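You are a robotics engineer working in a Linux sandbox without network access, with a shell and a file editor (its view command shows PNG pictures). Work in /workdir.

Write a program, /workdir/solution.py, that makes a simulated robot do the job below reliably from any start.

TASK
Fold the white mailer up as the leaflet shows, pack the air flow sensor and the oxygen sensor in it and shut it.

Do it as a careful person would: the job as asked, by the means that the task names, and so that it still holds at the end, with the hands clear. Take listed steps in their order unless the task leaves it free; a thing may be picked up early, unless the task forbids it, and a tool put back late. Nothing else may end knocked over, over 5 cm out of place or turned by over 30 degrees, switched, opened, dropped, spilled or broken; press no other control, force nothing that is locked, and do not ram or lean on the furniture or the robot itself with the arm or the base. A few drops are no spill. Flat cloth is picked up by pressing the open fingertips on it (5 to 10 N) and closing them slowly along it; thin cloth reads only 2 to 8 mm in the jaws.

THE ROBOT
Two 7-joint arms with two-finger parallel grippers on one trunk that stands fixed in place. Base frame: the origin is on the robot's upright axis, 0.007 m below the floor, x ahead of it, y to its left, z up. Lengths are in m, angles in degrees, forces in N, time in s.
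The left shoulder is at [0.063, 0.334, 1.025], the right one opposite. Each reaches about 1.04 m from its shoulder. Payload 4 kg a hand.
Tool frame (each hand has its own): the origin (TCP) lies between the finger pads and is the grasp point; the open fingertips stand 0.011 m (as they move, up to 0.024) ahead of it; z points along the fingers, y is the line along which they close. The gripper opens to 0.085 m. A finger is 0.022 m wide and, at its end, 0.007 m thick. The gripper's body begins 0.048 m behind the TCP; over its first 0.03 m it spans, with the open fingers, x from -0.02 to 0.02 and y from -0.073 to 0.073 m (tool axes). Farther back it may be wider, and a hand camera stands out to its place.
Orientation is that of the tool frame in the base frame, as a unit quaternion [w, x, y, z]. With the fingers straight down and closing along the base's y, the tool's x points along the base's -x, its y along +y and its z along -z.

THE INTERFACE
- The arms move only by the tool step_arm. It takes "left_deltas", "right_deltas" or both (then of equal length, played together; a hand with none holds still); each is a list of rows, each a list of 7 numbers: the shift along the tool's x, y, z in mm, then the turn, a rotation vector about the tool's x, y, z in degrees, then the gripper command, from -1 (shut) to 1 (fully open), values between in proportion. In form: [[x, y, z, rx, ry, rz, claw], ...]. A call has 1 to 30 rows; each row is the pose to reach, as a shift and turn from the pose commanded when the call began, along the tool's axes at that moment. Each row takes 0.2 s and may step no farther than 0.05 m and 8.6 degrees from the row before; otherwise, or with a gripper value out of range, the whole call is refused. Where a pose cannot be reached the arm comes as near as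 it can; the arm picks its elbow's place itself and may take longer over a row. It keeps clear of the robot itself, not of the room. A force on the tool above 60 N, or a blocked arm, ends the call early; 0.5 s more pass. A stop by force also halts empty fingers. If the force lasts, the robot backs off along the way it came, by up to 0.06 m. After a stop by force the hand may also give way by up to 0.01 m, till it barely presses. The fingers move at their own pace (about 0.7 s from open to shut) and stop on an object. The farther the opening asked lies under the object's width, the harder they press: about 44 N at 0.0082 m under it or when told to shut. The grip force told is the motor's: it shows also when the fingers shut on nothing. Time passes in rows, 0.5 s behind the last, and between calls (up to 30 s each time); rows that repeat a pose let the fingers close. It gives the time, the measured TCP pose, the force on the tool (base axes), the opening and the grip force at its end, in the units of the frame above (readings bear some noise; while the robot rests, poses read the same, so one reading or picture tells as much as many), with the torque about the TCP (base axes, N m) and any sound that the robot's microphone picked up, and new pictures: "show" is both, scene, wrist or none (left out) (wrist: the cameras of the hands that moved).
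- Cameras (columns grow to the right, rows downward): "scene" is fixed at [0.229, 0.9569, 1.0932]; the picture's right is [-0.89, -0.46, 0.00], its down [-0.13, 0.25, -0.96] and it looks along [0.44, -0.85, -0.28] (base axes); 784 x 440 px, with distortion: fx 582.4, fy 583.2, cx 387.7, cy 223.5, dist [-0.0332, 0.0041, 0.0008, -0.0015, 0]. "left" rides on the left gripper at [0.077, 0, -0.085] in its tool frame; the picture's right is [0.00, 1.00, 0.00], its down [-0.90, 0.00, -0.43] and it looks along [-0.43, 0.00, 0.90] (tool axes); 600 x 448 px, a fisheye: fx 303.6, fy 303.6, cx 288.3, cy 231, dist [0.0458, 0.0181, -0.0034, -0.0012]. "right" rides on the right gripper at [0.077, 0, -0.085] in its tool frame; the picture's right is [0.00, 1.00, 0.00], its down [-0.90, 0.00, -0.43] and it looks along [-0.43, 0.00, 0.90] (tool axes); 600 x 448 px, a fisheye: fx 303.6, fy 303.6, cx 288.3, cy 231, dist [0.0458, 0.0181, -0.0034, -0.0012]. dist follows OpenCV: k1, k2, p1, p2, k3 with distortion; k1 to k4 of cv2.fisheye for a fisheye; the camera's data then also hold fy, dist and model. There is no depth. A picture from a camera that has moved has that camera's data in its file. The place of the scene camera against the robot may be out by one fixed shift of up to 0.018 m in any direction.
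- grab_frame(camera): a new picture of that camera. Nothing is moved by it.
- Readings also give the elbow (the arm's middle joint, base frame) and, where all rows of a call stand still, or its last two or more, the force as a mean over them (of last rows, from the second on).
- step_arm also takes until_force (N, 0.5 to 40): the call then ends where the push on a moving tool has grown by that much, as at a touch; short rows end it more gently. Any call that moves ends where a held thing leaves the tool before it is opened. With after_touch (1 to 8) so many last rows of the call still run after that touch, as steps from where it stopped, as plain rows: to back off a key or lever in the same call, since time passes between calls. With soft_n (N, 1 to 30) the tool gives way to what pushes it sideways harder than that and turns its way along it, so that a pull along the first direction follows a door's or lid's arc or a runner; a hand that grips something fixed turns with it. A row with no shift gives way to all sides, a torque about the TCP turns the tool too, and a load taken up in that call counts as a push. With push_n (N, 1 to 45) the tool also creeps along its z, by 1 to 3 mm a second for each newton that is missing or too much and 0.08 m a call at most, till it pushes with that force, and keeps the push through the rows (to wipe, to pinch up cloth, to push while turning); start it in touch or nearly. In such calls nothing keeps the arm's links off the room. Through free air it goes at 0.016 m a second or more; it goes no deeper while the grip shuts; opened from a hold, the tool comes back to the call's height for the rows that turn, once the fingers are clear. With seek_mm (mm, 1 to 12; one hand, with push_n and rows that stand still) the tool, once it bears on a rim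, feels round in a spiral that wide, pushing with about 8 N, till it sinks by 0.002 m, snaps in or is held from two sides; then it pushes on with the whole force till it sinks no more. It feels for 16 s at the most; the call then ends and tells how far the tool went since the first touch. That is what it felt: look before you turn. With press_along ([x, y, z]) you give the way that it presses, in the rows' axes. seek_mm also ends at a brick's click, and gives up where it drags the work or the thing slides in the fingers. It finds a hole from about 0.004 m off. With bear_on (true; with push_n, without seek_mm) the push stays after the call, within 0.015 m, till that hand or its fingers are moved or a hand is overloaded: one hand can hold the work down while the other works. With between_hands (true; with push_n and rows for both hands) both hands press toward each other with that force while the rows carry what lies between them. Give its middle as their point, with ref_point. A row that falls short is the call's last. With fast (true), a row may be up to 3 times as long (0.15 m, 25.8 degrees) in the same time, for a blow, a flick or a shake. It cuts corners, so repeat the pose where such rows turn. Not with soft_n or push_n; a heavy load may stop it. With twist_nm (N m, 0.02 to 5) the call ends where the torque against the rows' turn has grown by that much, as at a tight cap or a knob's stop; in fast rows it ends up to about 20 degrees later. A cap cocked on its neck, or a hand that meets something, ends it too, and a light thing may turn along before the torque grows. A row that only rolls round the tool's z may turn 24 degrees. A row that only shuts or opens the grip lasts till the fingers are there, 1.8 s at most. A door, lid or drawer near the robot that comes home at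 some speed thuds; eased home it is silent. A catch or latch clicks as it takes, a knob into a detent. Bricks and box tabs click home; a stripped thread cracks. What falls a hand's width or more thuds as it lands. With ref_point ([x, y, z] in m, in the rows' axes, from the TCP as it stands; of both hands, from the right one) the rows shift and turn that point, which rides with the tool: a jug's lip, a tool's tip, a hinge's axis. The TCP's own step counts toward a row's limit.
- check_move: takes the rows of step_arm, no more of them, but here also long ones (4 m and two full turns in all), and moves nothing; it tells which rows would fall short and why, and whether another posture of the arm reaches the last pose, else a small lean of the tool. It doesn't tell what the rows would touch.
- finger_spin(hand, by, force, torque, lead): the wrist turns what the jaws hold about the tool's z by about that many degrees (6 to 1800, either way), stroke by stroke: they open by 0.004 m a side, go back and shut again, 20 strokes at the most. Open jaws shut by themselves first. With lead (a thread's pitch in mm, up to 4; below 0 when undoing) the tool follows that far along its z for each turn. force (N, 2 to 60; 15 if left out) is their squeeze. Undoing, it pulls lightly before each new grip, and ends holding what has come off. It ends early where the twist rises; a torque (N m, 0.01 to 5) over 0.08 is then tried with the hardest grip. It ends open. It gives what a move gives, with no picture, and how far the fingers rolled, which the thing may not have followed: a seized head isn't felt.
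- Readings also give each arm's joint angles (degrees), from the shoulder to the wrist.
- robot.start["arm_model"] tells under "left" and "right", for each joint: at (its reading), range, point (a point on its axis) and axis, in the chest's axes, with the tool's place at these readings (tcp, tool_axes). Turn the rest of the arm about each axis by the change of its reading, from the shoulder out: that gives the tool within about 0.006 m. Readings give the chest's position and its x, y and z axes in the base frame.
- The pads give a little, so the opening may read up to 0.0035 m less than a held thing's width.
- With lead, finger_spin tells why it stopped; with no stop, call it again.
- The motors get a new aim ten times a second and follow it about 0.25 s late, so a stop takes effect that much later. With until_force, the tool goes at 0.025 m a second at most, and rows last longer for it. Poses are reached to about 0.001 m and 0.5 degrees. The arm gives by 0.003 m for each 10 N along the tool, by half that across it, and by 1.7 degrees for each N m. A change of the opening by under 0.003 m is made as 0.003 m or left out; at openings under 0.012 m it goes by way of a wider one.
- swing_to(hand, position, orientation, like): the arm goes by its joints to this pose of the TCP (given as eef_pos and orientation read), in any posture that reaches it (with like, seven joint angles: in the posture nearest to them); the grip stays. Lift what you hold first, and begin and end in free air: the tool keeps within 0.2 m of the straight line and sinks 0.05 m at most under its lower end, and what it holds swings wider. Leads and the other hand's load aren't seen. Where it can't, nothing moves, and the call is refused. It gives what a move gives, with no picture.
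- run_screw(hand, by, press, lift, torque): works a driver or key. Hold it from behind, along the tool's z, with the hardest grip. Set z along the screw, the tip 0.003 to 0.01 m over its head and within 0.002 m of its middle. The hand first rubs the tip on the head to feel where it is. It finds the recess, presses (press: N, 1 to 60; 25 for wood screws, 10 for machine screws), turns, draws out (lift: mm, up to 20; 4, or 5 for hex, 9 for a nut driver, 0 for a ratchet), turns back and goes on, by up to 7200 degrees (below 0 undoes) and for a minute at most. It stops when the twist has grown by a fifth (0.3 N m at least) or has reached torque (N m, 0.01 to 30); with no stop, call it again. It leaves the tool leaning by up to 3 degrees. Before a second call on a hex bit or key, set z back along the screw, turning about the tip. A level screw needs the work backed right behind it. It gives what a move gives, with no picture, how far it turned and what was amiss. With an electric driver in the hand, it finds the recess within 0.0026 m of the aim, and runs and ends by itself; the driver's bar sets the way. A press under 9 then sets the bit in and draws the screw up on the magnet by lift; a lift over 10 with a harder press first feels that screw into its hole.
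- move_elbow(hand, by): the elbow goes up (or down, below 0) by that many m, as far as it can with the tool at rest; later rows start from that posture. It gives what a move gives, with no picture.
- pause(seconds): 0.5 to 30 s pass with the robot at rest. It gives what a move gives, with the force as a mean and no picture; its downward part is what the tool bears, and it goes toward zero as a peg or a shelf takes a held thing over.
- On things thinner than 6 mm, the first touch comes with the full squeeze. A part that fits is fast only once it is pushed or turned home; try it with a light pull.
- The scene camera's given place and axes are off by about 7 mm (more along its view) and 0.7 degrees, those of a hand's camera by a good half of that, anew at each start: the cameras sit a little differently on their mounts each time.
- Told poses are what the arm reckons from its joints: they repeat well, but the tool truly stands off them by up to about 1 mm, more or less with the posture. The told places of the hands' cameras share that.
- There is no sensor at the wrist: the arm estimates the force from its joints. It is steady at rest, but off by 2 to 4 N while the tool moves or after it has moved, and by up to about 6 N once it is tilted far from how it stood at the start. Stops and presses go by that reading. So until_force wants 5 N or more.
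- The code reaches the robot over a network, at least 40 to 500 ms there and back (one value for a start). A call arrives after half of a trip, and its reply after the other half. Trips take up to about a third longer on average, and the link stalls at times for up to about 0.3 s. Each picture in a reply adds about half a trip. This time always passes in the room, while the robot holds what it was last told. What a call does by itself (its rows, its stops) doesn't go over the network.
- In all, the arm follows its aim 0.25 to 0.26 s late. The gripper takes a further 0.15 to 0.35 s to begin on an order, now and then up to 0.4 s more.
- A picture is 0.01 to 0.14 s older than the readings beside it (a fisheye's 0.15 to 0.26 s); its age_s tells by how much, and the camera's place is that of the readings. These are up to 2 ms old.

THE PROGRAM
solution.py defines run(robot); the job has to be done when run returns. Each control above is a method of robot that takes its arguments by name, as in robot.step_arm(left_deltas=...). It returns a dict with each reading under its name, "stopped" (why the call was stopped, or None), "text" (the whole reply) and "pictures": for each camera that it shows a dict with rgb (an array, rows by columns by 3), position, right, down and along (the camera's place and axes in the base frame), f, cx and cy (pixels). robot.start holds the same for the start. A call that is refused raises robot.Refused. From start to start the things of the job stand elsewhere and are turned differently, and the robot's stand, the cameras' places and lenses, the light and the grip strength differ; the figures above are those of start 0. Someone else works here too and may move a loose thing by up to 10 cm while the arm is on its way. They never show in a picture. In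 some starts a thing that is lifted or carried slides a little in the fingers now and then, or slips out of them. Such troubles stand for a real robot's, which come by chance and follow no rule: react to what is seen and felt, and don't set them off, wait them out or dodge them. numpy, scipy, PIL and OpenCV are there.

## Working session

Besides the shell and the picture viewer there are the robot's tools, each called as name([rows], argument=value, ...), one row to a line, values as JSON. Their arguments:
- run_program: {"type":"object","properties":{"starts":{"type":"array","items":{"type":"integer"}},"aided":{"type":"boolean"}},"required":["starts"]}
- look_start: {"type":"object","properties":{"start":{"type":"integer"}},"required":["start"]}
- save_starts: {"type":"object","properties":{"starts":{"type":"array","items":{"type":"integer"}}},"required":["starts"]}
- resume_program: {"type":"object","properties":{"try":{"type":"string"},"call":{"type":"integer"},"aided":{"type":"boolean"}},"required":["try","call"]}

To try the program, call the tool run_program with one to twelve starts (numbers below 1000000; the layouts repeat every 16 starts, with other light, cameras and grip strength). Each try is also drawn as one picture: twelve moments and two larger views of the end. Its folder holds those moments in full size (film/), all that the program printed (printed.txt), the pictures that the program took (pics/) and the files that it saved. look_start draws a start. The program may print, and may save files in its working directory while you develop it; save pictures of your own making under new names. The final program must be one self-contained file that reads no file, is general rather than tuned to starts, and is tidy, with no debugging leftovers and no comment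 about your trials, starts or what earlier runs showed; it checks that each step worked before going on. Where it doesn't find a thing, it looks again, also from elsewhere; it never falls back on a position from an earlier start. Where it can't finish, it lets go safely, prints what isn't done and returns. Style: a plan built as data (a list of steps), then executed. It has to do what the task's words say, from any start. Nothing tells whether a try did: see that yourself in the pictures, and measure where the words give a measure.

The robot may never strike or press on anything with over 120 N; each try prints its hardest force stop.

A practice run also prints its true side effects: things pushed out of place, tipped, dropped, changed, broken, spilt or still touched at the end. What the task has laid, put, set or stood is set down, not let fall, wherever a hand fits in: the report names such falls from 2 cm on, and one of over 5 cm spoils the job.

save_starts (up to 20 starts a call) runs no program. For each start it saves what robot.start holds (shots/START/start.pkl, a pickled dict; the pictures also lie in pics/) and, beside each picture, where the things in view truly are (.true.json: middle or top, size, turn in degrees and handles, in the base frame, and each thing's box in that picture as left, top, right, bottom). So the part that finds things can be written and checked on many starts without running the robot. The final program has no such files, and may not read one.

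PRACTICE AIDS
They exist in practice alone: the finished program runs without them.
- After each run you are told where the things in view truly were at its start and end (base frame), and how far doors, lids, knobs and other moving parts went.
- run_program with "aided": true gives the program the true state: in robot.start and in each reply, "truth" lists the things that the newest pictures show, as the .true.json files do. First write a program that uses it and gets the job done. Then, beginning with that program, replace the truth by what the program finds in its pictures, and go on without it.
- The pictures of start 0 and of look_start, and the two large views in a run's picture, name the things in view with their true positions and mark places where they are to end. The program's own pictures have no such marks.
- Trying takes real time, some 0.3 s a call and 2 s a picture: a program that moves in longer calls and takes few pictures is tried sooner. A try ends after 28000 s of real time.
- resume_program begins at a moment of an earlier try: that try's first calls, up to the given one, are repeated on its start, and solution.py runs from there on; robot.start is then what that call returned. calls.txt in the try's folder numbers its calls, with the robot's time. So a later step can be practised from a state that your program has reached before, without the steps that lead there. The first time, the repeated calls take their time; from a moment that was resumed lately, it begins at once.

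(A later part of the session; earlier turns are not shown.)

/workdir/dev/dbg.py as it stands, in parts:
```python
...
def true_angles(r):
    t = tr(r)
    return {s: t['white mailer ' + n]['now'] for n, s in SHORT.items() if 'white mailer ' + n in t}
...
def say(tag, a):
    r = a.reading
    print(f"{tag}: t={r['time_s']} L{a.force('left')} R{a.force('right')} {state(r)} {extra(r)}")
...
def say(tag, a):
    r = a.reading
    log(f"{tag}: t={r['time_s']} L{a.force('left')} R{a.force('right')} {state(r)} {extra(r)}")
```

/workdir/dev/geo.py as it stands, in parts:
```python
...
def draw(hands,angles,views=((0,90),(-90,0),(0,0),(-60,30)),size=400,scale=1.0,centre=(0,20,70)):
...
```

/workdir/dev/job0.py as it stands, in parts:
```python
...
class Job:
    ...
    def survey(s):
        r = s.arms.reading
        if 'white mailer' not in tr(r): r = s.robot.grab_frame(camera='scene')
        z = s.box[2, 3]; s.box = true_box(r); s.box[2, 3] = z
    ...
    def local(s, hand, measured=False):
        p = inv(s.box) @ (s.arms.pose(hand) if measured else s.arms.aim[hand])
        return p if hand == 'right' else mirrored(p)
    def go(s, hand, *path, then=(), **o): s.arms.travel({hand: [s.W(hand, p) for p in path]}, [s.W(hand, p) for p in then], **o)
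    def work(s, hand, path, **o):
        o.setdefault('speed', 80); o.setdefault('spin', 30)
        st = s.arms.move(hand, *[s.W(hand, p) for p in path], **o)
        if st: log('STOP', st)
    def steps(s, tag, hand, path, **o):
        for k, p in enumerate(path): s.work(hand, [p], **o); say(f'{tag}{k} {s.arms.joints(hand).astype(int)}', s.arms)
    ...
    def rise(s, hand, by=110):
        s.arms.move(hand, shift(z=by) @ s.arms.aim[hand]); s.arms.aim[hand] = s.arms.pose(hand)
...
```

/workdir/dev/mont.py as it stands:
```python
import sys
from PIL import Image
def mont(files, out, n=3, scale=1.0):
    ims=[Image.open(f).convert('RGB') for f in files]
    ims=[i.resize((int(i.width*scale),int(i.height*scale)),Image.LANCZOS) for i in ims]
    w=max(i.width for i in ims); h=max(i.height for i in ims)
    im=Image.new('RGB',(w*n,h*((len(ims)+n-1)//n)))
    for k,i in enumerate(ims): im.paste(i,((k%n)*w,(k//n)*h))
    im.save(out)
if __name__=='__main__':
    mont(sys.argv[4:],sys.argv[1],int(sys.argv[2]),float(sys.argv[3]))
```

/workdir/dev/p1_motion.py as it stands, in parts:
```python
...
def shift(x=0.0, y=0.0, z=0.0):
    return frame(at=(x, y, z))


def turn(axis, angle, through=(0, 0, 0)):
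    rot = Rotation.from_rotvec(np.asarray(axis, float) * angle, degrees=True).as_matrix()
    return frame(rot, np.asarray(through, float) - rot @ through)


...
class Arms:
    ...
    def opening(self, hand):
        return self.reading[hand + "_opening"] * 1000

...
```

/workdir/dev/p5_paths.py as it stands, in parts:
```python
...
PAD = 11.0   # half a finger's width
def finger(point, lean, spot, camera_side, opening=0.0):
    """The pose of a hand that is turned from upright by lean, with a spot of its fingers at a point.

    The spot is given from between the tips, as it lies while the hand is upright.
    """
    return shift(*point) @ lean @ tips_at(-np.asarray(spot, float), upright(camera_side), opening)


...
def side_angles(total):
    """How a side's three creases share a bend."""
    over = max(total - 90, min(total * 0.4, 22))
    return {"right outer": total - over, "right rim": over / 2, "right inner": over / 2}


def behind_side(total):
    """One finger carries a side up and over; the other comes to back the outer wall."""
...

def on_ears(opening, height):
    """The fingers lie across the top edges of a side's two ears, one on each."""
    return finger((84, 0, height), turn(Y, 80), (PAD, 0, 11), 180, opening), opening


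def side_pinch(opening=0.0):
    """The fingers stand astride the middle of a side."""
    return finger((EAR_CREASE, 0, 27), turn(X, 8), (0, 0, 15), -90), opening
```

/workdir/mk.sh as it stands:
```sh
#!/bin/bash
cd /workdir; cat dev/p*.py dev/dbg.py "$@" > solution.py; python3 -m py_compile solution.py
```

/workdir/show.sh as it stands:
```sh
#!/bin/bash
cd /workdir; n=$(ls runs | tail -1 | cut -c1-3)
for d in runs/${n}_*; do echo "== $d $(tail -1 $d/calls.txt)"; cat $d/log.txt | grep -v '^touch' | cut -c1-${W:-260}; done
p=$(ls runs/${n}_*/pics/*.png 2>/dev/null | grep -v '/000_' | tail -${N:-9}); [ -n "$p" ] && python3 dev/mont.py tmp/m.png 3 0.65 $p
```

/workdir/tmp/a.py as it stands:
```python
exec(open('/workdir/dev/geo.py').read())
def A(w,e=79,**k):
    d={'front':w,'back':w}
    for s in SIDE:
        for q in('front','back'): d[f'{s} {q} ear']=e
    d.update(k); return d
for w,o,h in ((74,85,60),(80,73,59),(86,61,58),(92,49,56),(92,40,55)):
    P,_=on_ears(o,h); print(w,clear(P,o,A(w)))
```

```bash
cd /workdir && N=15 ./show.sh
```

```text
== runs/021_start9 103 231.6 s step_arm
draw0 [-42  93 -62  91 -12  41 120]: t=194.9 L[-0.7  3.4 12.3] R[-0.4  0.4 -0.9] box [531.8   9.1 744.4] -91.3 t0 F=75 B=71 eLF=80 eRF=80 eLB=78 eRB=79 wL=1 wR=1 
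draw1 [-42  93 -62  91 -11  42 120]: t=196.3 L[-1.7  1.8 10.3] R[-0.4  0.5 -0.9] box [531.7   9.  744.6] -91.3 t0 F=81 B=78 eLF=83 eRF=80 eLB=82 eRB=79 Lo=1 lid=1 wL=1 wR=1 
draw2 [-42  93 -62  91 -11  42 120]: t=197.8 L[-3.   1.5  9.5] R[-0.4  0.5 -0.9] box [531.8   8.9 744.3] -91.3 t0 F=88 eLF=82 eRF=80 eLB=80 eRB=79 Lo=1 lid=1 wL=1 wR=1 
draw3 [-43  93 -62  91 -11  42 120]: t=199.3 L[-2.3  1.4  9.8] R[-0.3  0.5 -0.9] box [532.2   8.8 744.4] -91.5 t0 F=93 eLF=83 eRF=80 eLB=80 eRB=79 lid=1 wL=1 wR=1 
draw4 [-42  93 -62  91 -11  42 119]: t=200.8 L[-3.   1.5  9.6] R[-0.4  0.5 -0.8] box [535.2   7.8 744.3] -91.5 t0 F=93 eLF=82 eRF=80 eLB=78 eRB=79 wL=1 wR=1 
draw5 [-42  93 -62  90 -11  42 119]: t=201.8 L[-0.5  0.4 10.3] R[-0.3  0.4 -0.8] box [535.    7.8 744.6] -91.5 t0 F=93 eLF=77 eRF=80 eLB=77 eRB=79 wL=1 wR=1 
pinch 2.8: t=205.2 L[-0.9  1.3 10.5] R[-1.  -2.5 -1.4] box [534.9   8.  744.8] -91.5 t0 F=93 B=77 eLF=77 eRF=90 eLB=76 eRB=90 wL=1 
off: t=206.1 L[-0.7  1.4 -0.5] R[-1.8  0.1 -0.2] box [534.7   8.6 744.8] -91.4 t0 F=93 B=77 eLF=76 eRF=90 eLB=76 eRB=90 wL=1 
tilt: t=207.2 L[-0.8  1.2  2.9] R[-1.2  0.6 -4.3] box [534.9   4.3 759.9] -91.4 t7 F=93 eLF=72 eRF=90 eLB=74 eRB=90 Ro=4 Rt=2 Ri=1 wL=1 
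down: t=215.3 L[-1.4  2.6 -2.6] R[0.3 0.1 2.3] box [535.1   8.5 745.8] -91.5 t1 F=93 B=77 eLF=64 eRF=90 eRB=90 Lo=1 Lt=17 Li=13 Ro=1 Rt=1 Ri=1 wR=1 
over0 [-30  68 -72  99  45  41 132]: t=219.9 L[-1.   2.3  0.5] R[-0.2 -0.7  2.3] box [534.7   8.2 744.5] -91.6 t0 F=93 B=77 eLF=64 eRF=90 eLB=70 eRB=90 Ro=1 Rt=1 Ri=1 wL=1 wR=1 
over1 [-21  62 -67  97  47  45 126]: t=221.5 L[-0.6  0.7  3.9] R[-0.8  0.1  0.7] box [533.7   8.1 744.6] -91.1 t0 F=93 B=77 eLF=72 eRF=90 eLB=70 eRB=90 Ro=1 Rt=1 Ri=1 wL=1 wR=1 
over2 [-16  60 -63  95  48  48 122]: t=222.4 L[-2.6  0.4  2.6] R[-1.   0.1  2.7] box [534.6   8.4 744.5] -91.3 t0 F=93 B=77 eLF=82 eRF=90 eLB=70 eRB=90 Lt=22 Ro=1 Rt=1 Ri=1 wL=1 
over3 [-14  60 -62  95  49  47 121]: t=223.8 L[-0.9 -0.4  2.3] R[-1.5  0.2  1.8] box [534.2   8.  744.5] -91.2 t0 F=93 B=77 eLF=82 eRF=90 eLB=70 eRB=90 Lt=22 Ro=1 Rt=1 Ri=1 wL=1 
over4 [-13  60 -60  95  50  48 120]: t=225.2 L[ 1.  -1.   1.8] R[-1.4  0.2  1.9] box [534.3   8.1 744.5] -91.3 t0 F=93 B=77 eLF=82 eRF=90 eLB=70 eRB=90 Lt=22 Ro=1 Rt=1 Ri=1 
over5 [ -7  58 -56  92  50  53 117]: t=226.8 L[ 0.7 -0.8  1.3] R[-1.4  0.3  2.2] box [534.3   8.1 744.5] -91.3 t0 F=93 B=77 eLF=83 eRF=90 eLB=70 eRB=90 Lt=22 Ro=1 Rt=1 Ri=1 
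over6 [  0  58 -53  88  51  60 115]: t=228.4 L[-1.1 -0.6  2.5] R[-1.9  0.2  2.6] box [534.3   8.1 744.5] -91.3 t0 F=93 B=77 eLF=82 eRF=90 eLB=70 eRB=90 Lt=22 Ro=1 Rt=1 Ri=1 
squeeze 6.6: t=229.9 L[-1.2 -0.5  2.2] R[-2.   0.1  2.8] box [534.2   8.1 744.5] -91.3 t0 F=93 B=77 eLF=84 eRF=90 eLB=70 eRB=90 Lt=22 Ro=1 Rt=1 Ri=1 
open: t=231.6 L[-1.1 -0.9  2.3] R[-1.9  0.   2.5] box [534.2   8.1 744.5] -91.3 t0 F=93 B=77 eLF=80 eRF=90 eLB=70 eRB=90 Lt=22 Ro=1 Rt=1 Ri=1 
```

```bash
cd /workdir && sed -i 's/finger((84, 0, height), turn(Y, 80), (PAD, 0, 11), 180, opening)/finger((77 + opening \/ 12, 0, height), turn(Y, 80) @ turn(X, 18), (PAD, 0, 22), 180, opening)/' dev/p5_paths.py && cat >> tmp/a.py <<'EOF'
ims=[draw([on_ears(o,h)],A(w),views=((0,90),(-90,0),(0,0)),size=450,scale=1.8,centre=(100,0,70)) for w,o,h in ((74,85,60),(90,52,57))]
cv2.imwrite('tmp/m.png',np.vstack(ims))
EOF
python3 tmp/a.py; ls runs/021_start9/pics/*.png | head -30
```

```text
74 front/follower-:1 back/pad+:12 right front ear/pad-:-0 right front ear/follower-:-1 right back ear/pad+:-0 right wing/pad+:12
80 front/follower-:1 back/pad+:11 lid/pad+:12 right front ear/pad-:0 right front ear/follower-:-2 right back ear/pad+:0 right wing/pad+:11
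86 front/follower-:1 back/pad+:11 lid/pad+:11 right front ear/pad-:1 right front ear/follower-:-2 right back ear/pad+:0 right wing/pad+:11 right wing/follower+:9
92 front/follower-:2 back/pad+:10 lid/pad+:10 right front ear/pad-:0 right front ear/follower-:-4 right back ear/pad+:0 right back ear/follower+:10 right wing/pad+:11 right wing/follower+:5
92 front/follower-:4 right front ear/pad-:0 right front ear/follower-:-4 right back ear/pad+:0 right back ear/follower+:7 right wing/follower+:8
runs/021_start9/pics/100_left.png
runs/021_start9/pics/103_right.png
runs/021_start9/pics/107_left.png
runs/021_start9/pics/107_scene.png
runs/021_start9/pics/108_left.png
runs/021_start9/pics/108_scene.png
runs/021_start9/pics/109_left.png
runs/021_start9/pics/109_scene.png
runs/021_start9/pics/110_left.png
runs/021_start9/pics/110_scene.png
runs/021_start9/pics/111_left.png
runs/021_start9/pics/111_scene.png
runs/021_start9/pics/112_left.png
runs/021_start9/pics/112_scene.png
runs/021_start9/pics/113_left.png
runs/021_start9/pics/113_scene.png
runs/021_start9/pics/115_right.png
runs/021_start9/pics/116_left.png
runs/021_start9/pics/124_left.png
runs/021_start9/pics/125_left.png
runs/021_start9/pics/126_left.png
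runs/021_start9/pics/127_left.png
runs/021_start9/pics/128_left.png
runs/021_start9/pics/130_left.png
runs/021_start9/pics/131_left.png
runs/021_start9/pics/132_left.png
runs/021_start9/pics/133_left.png
runs/021_start9/pics/133_scene.png
```

View /workdir/tmp/m.png

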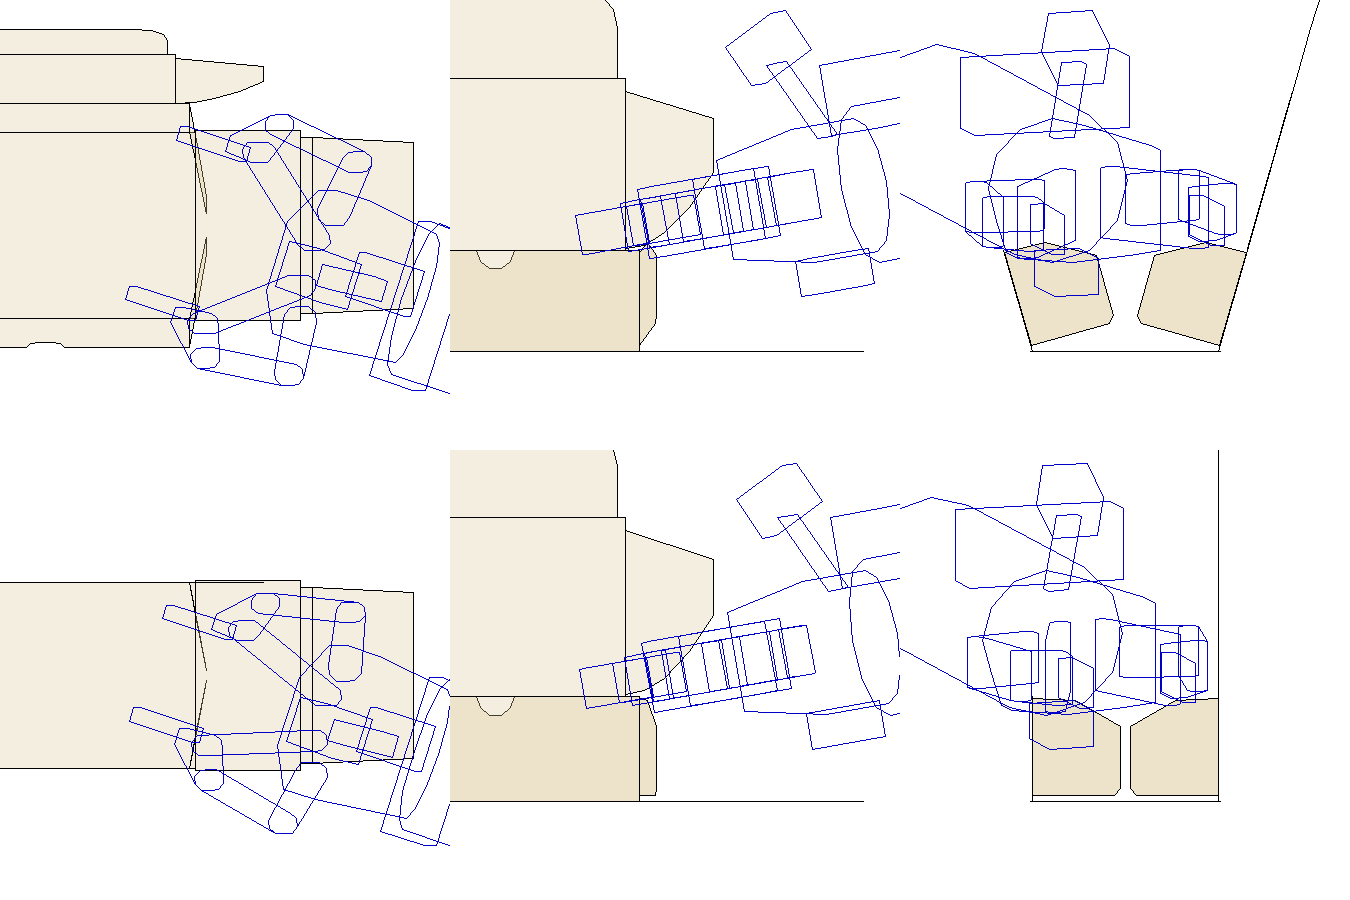

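```bash
cd /workdir && python3 dev/mont.py tmp/m.png 2 1.3 runs/021_start9/pics/{108,109,110,112}_left.png
```

```text
(no output)
```

View /workdir/tmp/m.png

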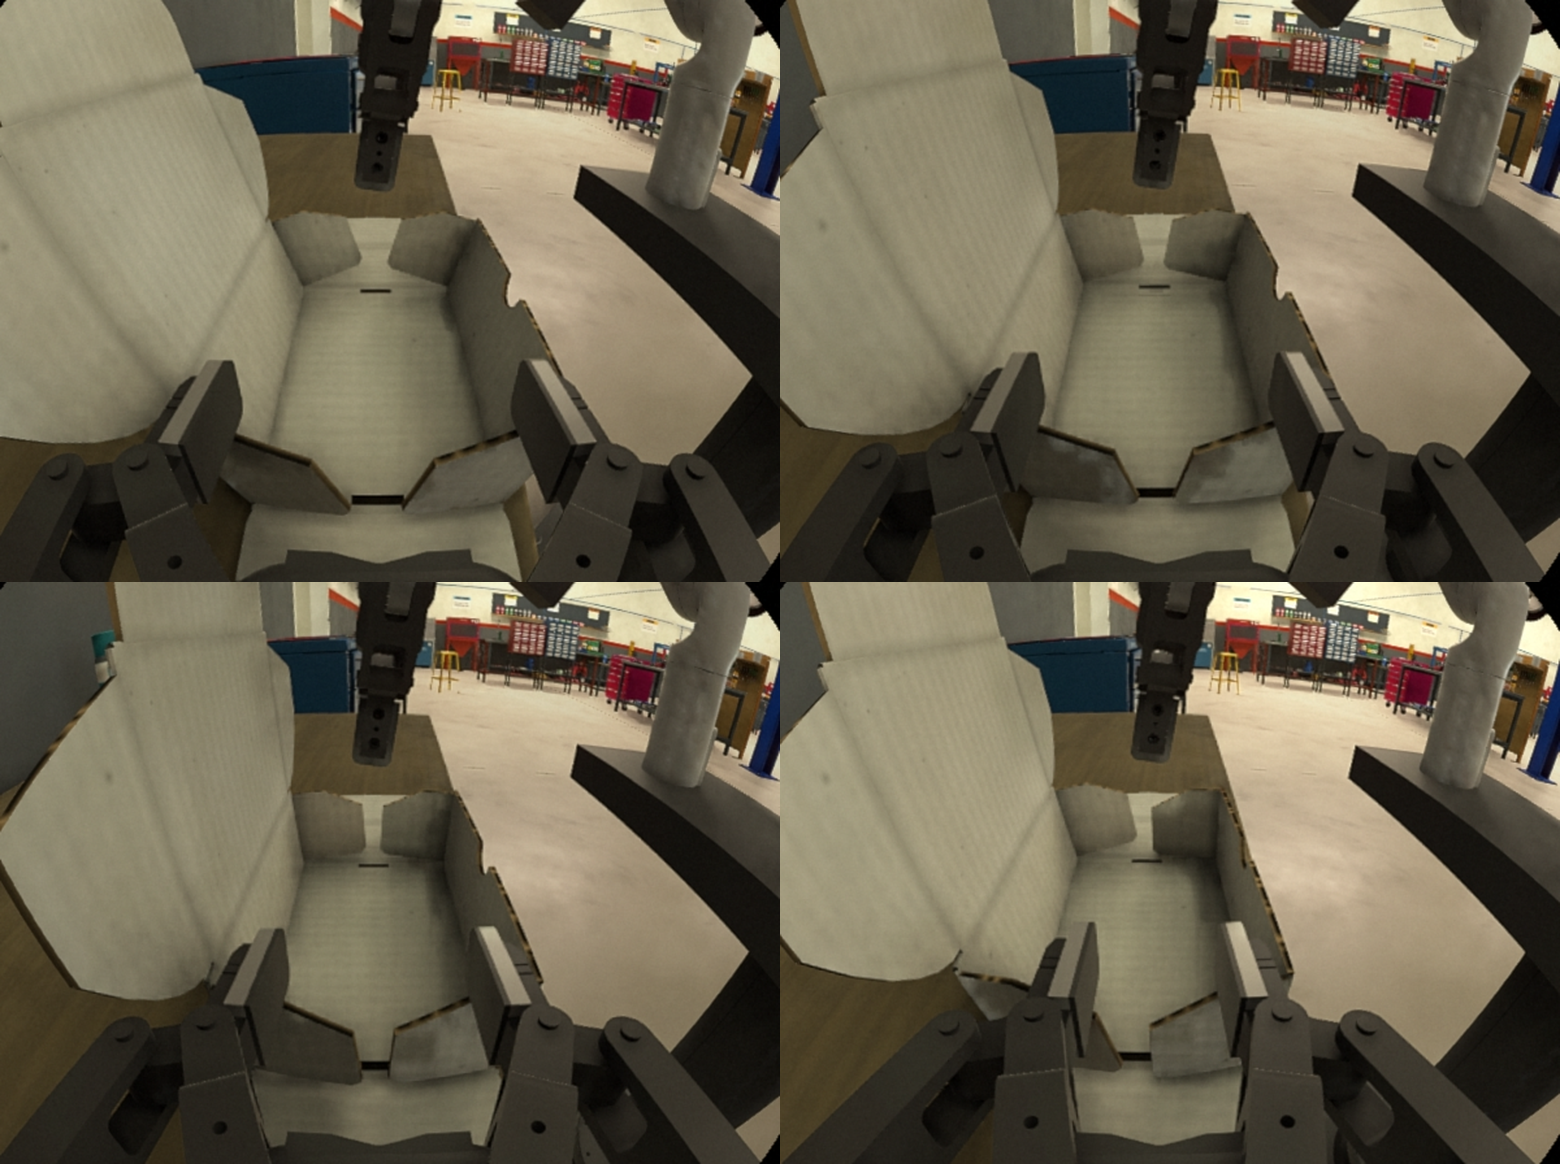

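```bash
cd /workdir && python3 - <<'EOF'
import re
s=open('dev/p5_paths.py').read()
s=s.replace('def on_ears(opening, height):','def on_ears(opening, height, y=0.0):').replace('finger((77 + opening / 12, 0, height), turn(Y, 80) @ turn(X, 18), (PAD, 0, 22), 180, opening)','finger((83, y, height), turn(Y, 80) @ turn(X, 6), (PAD, 0, 13), 180, opening)')
s=s.replace('over = max(total - 90, min(total * 0.4, 22))','over = max(total - 90, min(total * 0.4, 16))')
s=s.replace('''    return {"right outer": total - over, "right rim": over / 2, "right inner": over / 2}''','''    rim = np.interp(over, (0, 24, 100, 180), (0, 12, 85, 90))
    return {"right outer": total - over, "right rim": rim, "right inner": over - rim}''')
open('dev/p5_paths.py','w').write(s)
EOF
sed -i 's/((74,85,60),(80,73,59),(86,61,58),(92,49,56),(92,40,55))/((74,78,60),(80,66,59),(86,54,58),(89,48,56))/' tmp/a.py; python3 tmp/a.py; cat > dev/e1.py <<'EOF'
def fold_side(j, h, o, P):
    a = j.arms
    j.work(o, [shift(z=14) @ turn(Y, 10, (100, 0, 0)) @ P], show='scene'); say('tilt', a)
    path = [behind_side(t) for t in range(20, 271, 10)]
    p0 = path[0][0]
    j.go(h, shift(170, 0, 20) @ j.local(h))
    j.go(h, (shift(40, 0, 60) @ p0, 0), shift(40, 0, 0) @ p0, then=path); j.work(h, [p0], show='scene')
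    j.work(o, [P]); say('down', a)
    j.work(h, path[1:12])
    j.steps('over', h, [behind_side(t) for t in (150, 170, 190, 210, 230, 250, 270)], show='wrist')
    P, w = behind_side(270)
    j.work(h, [(P, 7)], show='wrist'); say(f'squeeze {a.opening(h)}', a)
    j.work(h, [(P, 30)], show='both'); say('open', a)
def run(robot):
    j = Job(robot); a = j.arms; R, L = 'right', 'left'
    j.go(L, shift(40, 0, 40) @ j.local(L))
    j.rise(R, 110); j.survey()
    P = side_pinch()[0]
    j.go(R, (shift(z=70) @ P, 40))
    j.go(L, on_ears(78, 85)); j.work(L, [on_ears(78, 53)], show='both'); say('press', a)
    t = true_angles(a.reading); df, db = (88 - t.get('F', 75)) * .9, (88 - t.get('B', 71)) * .9
    o = 78 - df - db
    j.work(L, [on_ears(78 - (df + db) * s, 53 - 3 * s, (df - db) / 2 * s) for s in (.2, .4, .6, .8, 1, 1)], show='both'); say('drawn', a)
    j.work(R, [P]); j.work(R, [(P, 0)], show='wrist'); say(f'pinch {a.opening(R)}', a)
    j.go(L, on_ears(o, 110)); say('off', a)
    fold_side(j, L, R, P)
EOF
./mk.sh dev/job0.py dev/e1.py
```

```text
74 right front ear/pad-:0 right front ear/follower-:8 right back ear/pad+:0 right wing/follower+:12
80 right front ear/pad-:0 right front ear/follower-:8 right back ear/pad+:-0 right wing/follower+:9
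86 right front ear/pad-:0 right front ear/follower-:9 right back ear/pad+:0 right wing/follower+:6
89 right front ear/pad-:-1 right front ear/follower-:9 right back ear/pad+:-0 right wing/follower+:5
```

resume_program(try="018_start9", call=73, aided=true)

```text
start 9: the program ran to its end; ended at 224 s after 24 calls; force stops 0; side effects: return box right front ear is still touched; return box right back ear is still touched; return box left inner is still touched; picture: runs/022_start9/film.png
truly, at the start (base frame, m): white mailer middle [0.604, -0.086, 0.744], turned -96.0 degrees; air flow sensor middle [0.765, -0.347, 0.752], turned -22.0 degrees; white mailer inside top [0.608, -0.087, 0.746], turned -96.0 degrees; oxygen sensor middle [0.649, 0.308, 0.754], turned 1.0 degrees; white mailer right inner wall middle [0.585, -0.262, 0.744], turned to -0.0 degrees (shut 90.0, open 0.0); white mailer right wall top middle [0.589, -0.23, 0.744], turned to -0.0 degrees (shut 90.0, open 0.0); white mailer right outer wall middle [0.592, -0.198, 0.744], turned to -0.0 degrees (shut 90.0, open 0.0); white mailer right front ear middle [0.515, -0.18, 0.744], turned to -0.0 degrees (shut 90.0, open 0.0); white mailer right back ear middle [0.672, -0.196, 0.744], turned to 0.0 degrees (shut 90.0, open 0.0); white mailer front wall middle [0.524, -0.078, 0.744], turned to 0.0 degrees (shut 90.0, open 0.0); white mailer right lid wing middle [0.753, -0.195, 0.744], turned to 0.0 degrees (shut 90.0, open 0.0); white mailer back wall middle [0.684, -0.095, 0.744], turned to -0.0 degrees (shut 90.0, open 0.0); white mailer lid middle [0.763, -0.103, 0.744], turned to -0.0 degrees (shut 90.0, open 0.0); white mailer left inner wall middle [0.622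, 0.089, 0.744], turned to -0.0 degrees (shut 90.0, open 0.0); white mailer left front ear middle [0.536, 0.024, 0.744], turned to -0.0 degrees (shut 90.0, open 0.0); white mailer left wall top middle [0.619, 0.058, 0.744], turned to -0.0 degrees (shut 90.0, open 0.0)
truly, at the end (base frame, m): white mailer middle [0.532, 0.009, 0.745], turned -91.0 degrees; air flow sensor middle [0.765, -0.347, 0.752], turned -22.0 degrees; white mailer inside top [0.536, 0.009, 0.746], turned -91.0 degrees; oxygen sensor middle [0.649, 0.308, 0.754], turned 1.0 degrees; white mailer left wall top middle [0.534, 0.09, 0.803], turned to 89.1 degrees (shut 90.0, open 0.0); white mailer left outer wall middle [0.534, 0.093, 0.774], turned to 88.9 degrees (shut 90.0, open 0.0); white mailer left inner wall middle [0.533, 0.079, 0.776], turned to 74.9 degrees (shut 90.0, open 0.0); white mailer left front ear middle [0.504, 0.09, 0.773], turned to 89.3 degrees (shut 90.0, open 0.0); white mailer right front ear middle [0.5, -0.07, 0.774], turned to 89.2 degrees (shut 90.0, open 0.0); white mailer right back ear middle [0.56, -0.072, 0.774], turned to 89.3 degrees (shut 90.0, open 0.0); white mailer left back ear middle [0.564, 0.089, 0.773], turned to 89.3 degrees (shut 90.0, open 0.0); white mailer right outer wall middle [0.529, -0.103, 0.746], turned to 0.9 degrees (shut 90.0, open 0.0); white mailer right wall top middle [0.528, -0.136, 0.747], turned to 0.2 degrees (shut 90.0, open 0.0); white mailer front wall middle [0.479, 0.01, 0.774], turned to 88.4 degrees (shut 90.0, open 0.0); white mailer right lid wing middle [0.585, -0.085, 0.854], turned to 0.7 degrees (shut 90.0, open 0.0); white mailer left lid wing middle [0.59, 0.101, 0.853], turned to 0.8 degrees (shut 90.0, open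 0.0)
truly, parts that move: white mailer right inner wall turns from 90 (shut) to 0 (open) degrees: -0 at the start, -0 to 0.2 on the way, 0.2 at the end; white mailer right wall top turns from 90 (shut) to 0 (open) degrees: -0 at the start, -0.2 to 0.2 on the way, 0.2 at the end; white mailer right outer wall turns from 90 (shut) to 0 (open) degrees: -0 at the start, -0 to 1.3 on the way, 0.9 at the end; white mailer right front ear turns from 90 (shut) to 0 (open) degrees: -0 at the start, -0 to 90.2 on the way, 89.2 at the end; white mailer right back ear turns from 90 (shut) to 0 (open) degrees: 0 at the start, 0 to 90.2 on the way, 89.3 at the end; white mailer front wall turns from 90 (shut) to 0 (open) degrees: 0 at the start, 0 to 88.4 on the way, 88.4 at the end; white mailer right lid wing turns from 90 (shut) to 0 (open) degrees: 0 at the start, 0 to 0.7 on the way, 0.7 at the end; white mailer back wall turns from 90 (shut) to 0 (open) degrees: -0 at the start, -0 to 87.1 on the way, 87.1 at the end
```

```bash
cd /workdir && N=15 ./show.sh
```

```text
== runs/022_start9 97 223.5 s step_arm
press: t=191.7 L[-1.8  2.1 13. ] R[-1.4 -0.1 -0.4] box [531.8   9.1 744.3] -91.3 t0 F=75 B=73 eLF=81 eRF=80 eLB=80 eRB=79 lid=1 wL=1 wR=1 
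drawn: t=193.7 L[-2.5 -0.5 11. ] R[-1.4 -0.1 -0.4] box [531.8   9.3 744.8] -91.3 t0 F=88 B=87 eLF=82 eRF=80 eLB=87 eRB=79 lid=1 wL=1 wR=1 tuck=1 
pinch 3.2: t=197.1 L[-1.7  0.  11.6] R[-0.7  0.8  0.4] box [531.6   9.5 744.8] -91.5 t0 F=88 B=87 eLF=81 eRF=89 eLB=86 eRB=89 wL=1 wR=1 
off: t=198.7 L[-1.3  0.5 -0.8] R[-1.3 -0.1  0.7] box [531.8   9.2 744.9] -91.5 t0 F=88 B=87 eLF=79 eRF=89 eLB=78 eRB=89 lid=1 wL=1 wR=1 
tilt: t=199.9 L[-1.2  0.5 -0.7] R[-1.7  1.6 -0.2] box [532.1   5.7 775.9] -91.6 t10 F=88 B=87 eLF=79 eRF=89 eLB=78 eRB=89 Ro=1 wL=1 wR=1 
down: t=207.3 L[-0.9  1.4 -0.2] R[-0.7 -0.2  0.5] box [532.4   8.3 745.1] -91.7 t0 F=88 B=87 eRF=90 eRB=90 Lo=12 Lt=6 Li=6 Ro=1 lid=1 wR=1 
over0 [-29  67 -71 100  44  40 132]: t=212.3 L[-1.4  4.1 -0.7] R[-2.  -1.6 -0.2] box [531.6   7.9 744.9] -91.1 t0 F=88 eLF=90 eRF=90 eLB=90 eRB=90 Lo=90 Lt=45 Li=12 Ro=1 wL=1 wR=1 
over1 [-21  62 -66  97  46  44 126]: t=213.9 L[-2.3  3.2  0.7] R[ 0.  -0.4 -0.7] box [532.2   7.9 744.9] -91.3 t0 F=88 eLF=90 eRF=90 eLB=90 eRB=90 Lo=90 Lt=66 Li=10 Ro=1 wL=1 wR=1 
over2 [-16  60 -62  96  47  46 122]: t=215.3 L[-0.7  0.1  2.9] R[-0.7  0.7 -0.3] box [531.6   8.7 745.1] -91.1 t0 F=88 eLF=90 eRF=90 eLB=90 eRB=90 Lo=90 Lt=89 Li=10 Ro=1 wL=1 wR=1 
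over3 [-15  60 -61  95  48  46 122]: t=216.7 L[-0.8 -0.9  3.4] R[-0.4  1.6 -0.2] box [531.9   8.4 745. ] -91.2 t0 F=88 eLF=89 eRF=90 eLB=89 eRB=90 Lo=89 Lt=98 Li=19 Ro=1 wL=1 wR=1 
over4 [-13  60 -59  95  49  46 121]: t=218.1 L[-0.4 -1.9  2.8] R[-0.3  1.8  0.3] box [531.4   8.7 744.9] -91.3 t0 F=88 eLF=89 eRF=90 eLB=89 eRB=90 Lo=89 Lt=98 Li=40 Ro=1 wL=1 wR=1 
over5 [ -7  58 -55  92  49  52 118]: t=219.7 L[-1.4 -3.   0.1] R[-0.7  0.5  0.9] box [531.6   9.1 745. ] -91.0 t0 F=88 eLF=89 eRF=90 eLB=89 eRB=90 Lo=89 Lt=98 Li=61 Ro=1 wL=1 wR=1 
over6 [ -2  57 -53  89  50  57 116]: t=221.3 L[-1.9 -3.2  6.2] R[-0.6  3.9 -3.1] box [532.1  10.2 744.7] -91.5 t0 F=88 eLF=89 eRF=89 eLB=89 eRB=90 Lo=89 Lt=86 Li=80 Ro=1 wL=1 wR=1 
squeeze 18.9: t=222.2 L[-1.8 -3.4  6. ] R[-0.6  3.8 -2.9] box [532.1  10.2 744.7] -91.5 t0 F=88 eLF=89 eRF=89 eLB=89 eRB=89 Lo=89 Lt=86 Li=80 Ro=1 wL=1 wR=1 
open: t=223.5 L[ 0.  -2.7  4. ] R[-1.9  1.9 -1.3] box [531.7   9.1 744.8] -91.5 t0 F=88 eLF=89 eRF=89 eLB=89 eRB=89 Lo=89 Lt=89 Li=75 Ro=1 wL=1 wR=1 
```

```bash
cd /workdir && python3 dev/mont.py tmp/m.png 2 1.3 $(ls runs/022_start9/pics/*left.png | tail -4); tail -14 runs/022_start9/calls.txt
```

```text
84 201.4 s step_arm
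85 204.8 s step_arm
86 206.2 s step_arm
87 207.3 s step_arm
88 210.9 s step_arm
89 212.3 s step_arm
90 213.9 s step_arm
91 215.3 s step_arm
92 216.7 s step_arm
93 218.1 s step_arm
94 219.7 s step_arm
95 221.3 s step_arm
96 222.2 s step_arm
97 223.5 s step_arm
```

View /workdir/tmp/m.png

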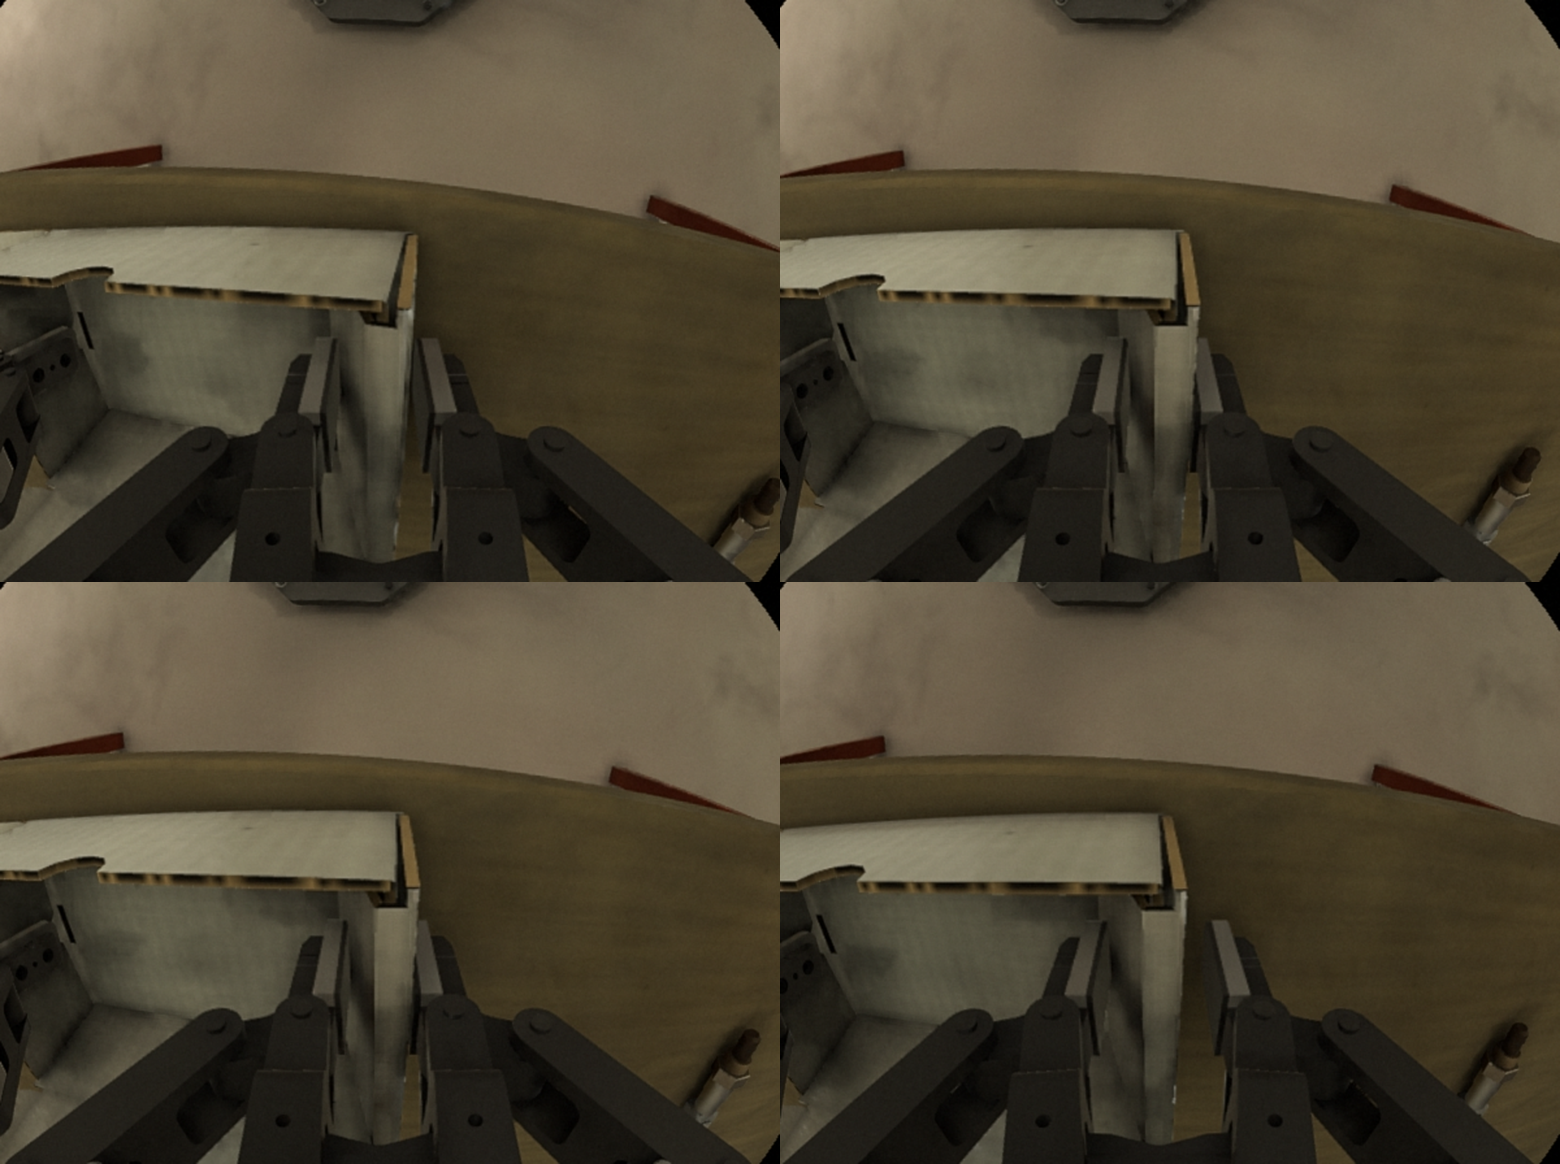

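```bash
cd /workdir && cp dev/e1.py dev/e_side.py && cat > dev/e1.py <<'EOF'
def run(robot):
    j = Job(robot); a = j.arms; R, L = 'right', 'left'; a.jaws[R] = 0
    def sq(tag, P, w):
        j.work(L, [(P, w), (P, w)], show='wrist'); say(f'{tag} {a.opening(L):.1f} {a.reading["left_grasp_force"]}', a)
    def G(lean, z, w, y=-8): return finger((84.8, y, z), turn(Y, lean), (w / 2, 0, 0), -90, w)
    sq('deep', G(4, 7, 26), 26)
    for w in (22, 18, 14, 10): sq(f'w{w}', G(0, 6, w), w)
    sq('shut', G(0, 6, 10), 0)
    sq('open', G(0, 6, 10), 30)
EOF
./mk.sh dev/job0.py dev/e1.py
```

```text
(no output)
```

resume_program(try="022_start9", call=94, aided=true)

```text
start 9: the program ran to its end; ended at 232 s after 7 calls; force stops 0; side effects: return box right front ear is still touched; return box right back ear is still touched; picture: runs/023_start9/film.png
truly, at the start (base frame, m): white mailer middle [0.604, -0.086, 0.744], turned -96.0 degrees; air flow sensor middle [0.765, -0.347, 0.752], turned -22.0 degrees; white mailer inside top [0.608, -0.087, 0.746], turned -96.0 degrees; oxygen sensor middle [0.649, 0.308, 0.754], turned 1.0 degrees; white mailer right inner wall middle [0.585, -0.262, 0.744], turned to -0.0 degrees (shut 90.0, open 0.0); white mailer right wall top middle [0.589, -0.23, 0.744], turned to -0.0 degrees (shut 90.0, open 0.0); white mailer right outer wall middle [0.592, -0.198, 0.744], turned to -0.0 degrees (shut 90.0, open 0.0); white mailer right front ear middle [0.515, -0.18, 0.744], turned to -0.0 degrees (shut 90.0, open 0.0); white mailer right back ear middle [0.672, -0.196, 0.744], turned to 0.0 degrees (shut 90.0, open 0.0); white mailer front wall middle [0.524, -0.078, 0.744], turned to 0.0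 degrees (shut 90.0, open 0.0); white mailer right lid wing middle [0.753, -0.195, 0.744], turned to 0.0 degrees (shut 90.0, open 0.0); white mailer back wall middle [0.684, -0.095, 0.744], turned to -0.0 degrees (shut 90.0, open 0.0); white mailer lid middle [0.763, -0.103, 0.744], turned to -0.0 degrees (shut 90.0, open 0.0); white mailer left inner wall middle [0.622, 0.089, 0.744], turned to -0.0 degrees (shut 90.0, open 0.0); white mailer left front ear middle [0.536, 0.024, 0.744], turned to -0.0 degrees (shut 90.0, open 0.0); white mailer left wall top middle [0.619, 0.058, 0.744], turned to -0.0 degrees (shut 90.0, open 0.0)
truly, at the end (base frame, m): white mailer middle [0.532, 0.009, 0.745], turned -92.0 degrees; air flow sensor middle [0.765, -0.347, 0.752], turned -22.0 degrees; white mailer inside top [0.536, 0.009, 0.747], turned -92.0 degrees; oxygen sensor middle [0.649, 0.308, 0.754], turned 1.0 degrees; white mailer left inner wall middle [0.534, 0.086, 0.776], turned to 102.1 degrees (shut 90.0, open 0.0); white mailer left outer wall middle [0.534, 0.093, 0.774], turned to 89.6 degrees (shut 90.0, open 0.0); white mailer left front ear middle [0.504, 0.09, 0.773], turned to 89.4 degrees (shut 90.0, open 0.0); white mailer left wall top middle [0.534, 0.09, 0.804], turned to 77.0 degrees (shut 90.0, open 0.0); white mailer right front ear middle [0.5, -0.07, 0.773], turned to 89.9 degrees (shut 90.0, open 0.0); white mailer right back ear middle [0.56, -0.071, 0.774], turned to 90.0 degrees (shut 90.0, open 0.0); white mailer left back ear middle [0.565, 0.089, 0.774], turned to 89.4 degrees (shut 90.0, open 0.0); white mailer right outer wall middle [0.529, -0.103, 0.746], turned to 0.8 degrees (shut 90.0, open 0.0); white mailer right wall top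 middle [0.528, -0.135, 0.746], turned to 0.2 degrees (shut 90.0, open 0.0); white mailer front wall middle [0.48, 0.011, 0.773], turned to 88.4 degrees (shut 90.0, open 0.0); white mailer right lid wing middle [0.585, -0.085, 0.854], turned to 0.7 degrees (shut 90.0, open 0.0); white mailer back wall middle [0.585, 0.008, 0.774], turned to 87.1 degrees (shut 90.0, open 0.0)
truly, parts that move: white mailer right inner wall turns from 90 (shut) to 0 (open) degrees: -0 at the start, -0 to 0.2 on the way, 0.2 at the end; white mailer right wall top turns from 90 (shut) to 0 (open) degrees: -0 at the start, -0.2 to 0.2 on the way, 0.2 at the end; white mailer right outer wall turns from 90 (shut) to 0 (open) degrees: -0 at the start, -0 to 1.3 on the way, 0.8 at the end; white mailer right front ear turns from 90 (shut) to 0 (open) degrees: -0 at the start, -0 to 90.2 on the way, 89.9 at the end; white mailer right back ear turns from 90 (shut) to 0 (open) degrees: 0 at the start, 0 to 90.2 on the way, 90 at the end; white mailer front wall turns from 90 (shut) to 0 (open) degrees: 0 at the start, 0 to 88.4 on the way, 88.4 at the end; white mailer right lid wing turns from 90 (shut) to 0 (open) degrees: 0 at the start, 0 to 0.7 on the way, 0.7 at the end; white mailer back wall turns from 90 (shut) to 0 (open) degrees: -0 at the start, -0 to 87.1 on the way, 87.1 at the end
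```

```bash
cd /workdir && N=15 ./show.sh
```

```text
== runs/023_start9 101 231.6 s step_arm
deep 27.3 0.9: t=221.3 L[-2.1 -1.9  5.3] R[-0.4  1.  -1.4] box [532.6   8.5 744.9] -91.8 t0 F=88 B=87 eLF=89 eRF=90 eLB=89 eRB=90 Lo=89 Lt=98 Li=62 Ro=1 wR=1 
w22 24.1 10.6: t=222.9 L[-2.9 -1.7  8.7] R[ 0.5  0.6 -1.2] box [532.4   9.  744.6] -91.9 t0 F=88 B=87 eLF=89 eRF=90 eLB=89 eRB=90 Lo=89 Lt=91 Li=72 Ro=1 wR=1 
STOP stopped in row 2 (left hand): the held thing left the tool; the commanded pose is now the measured one
w18 21.7 0.4: t=224.7 L[ 0.5 -1.9  2.4] R[-1.   0.4 -0.5] box [532.4   9.4 744.9] -91.7 t0 F=88 B=87 eLF=89 eRF=90 eLB=89 eRB=90 Lo=89 Lt=79 Li=90 Ro=1 wR=1 stopped in row 2 (left hand): the held thing left the tool; the commanded pose is now the measured one
w14 11.5 2.0: t=226.6 L[0.4 1.9 1.6] R[-0.1 -2.3  0.5] box [532.3   8.5 744.9] -91.7 t0 F=88 B=87 eLF=90 eRF=90 eLB=90 eRB=90 Lo=90 Lt=70 Li=107 Ro=1 wR=1 
w10 9.5 3.5: t=228.2 L[-0.1  1.   0.9] R[-0.2 -0.8  0.2] box [532.3   9.3 745.1] -91.7 t0 F=88 B=87 eLF=90 eRF=90 eLB=90 eRB=90 Lo=90 Lt=72 Li=108 Ro=1 wR=1 
shut 9.1 87.1: t=229.9 L[0.5 0.3 0.8] R[-0.3 -0.3 -0.1] box [532.3   9.4 745. ] -91.6 t0 F=88 B=87 eLF=90 eRF=90 eLB=90 eRB=90 Lo=90 Lt=72 Li=109 Ro=1 wR=1 
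open 29.7 0.1: t=231.6 L[0.6 0.2 0.1] R[-0.7  1.2  0.7] box [531.9   9.5 744.9] -91.6 t0 F=88 B=87 eLF=89 eRF=90 eLB=89 eRB=90 Lo=90 Lt=77 Li=102 Ro=1 wR=1 
```

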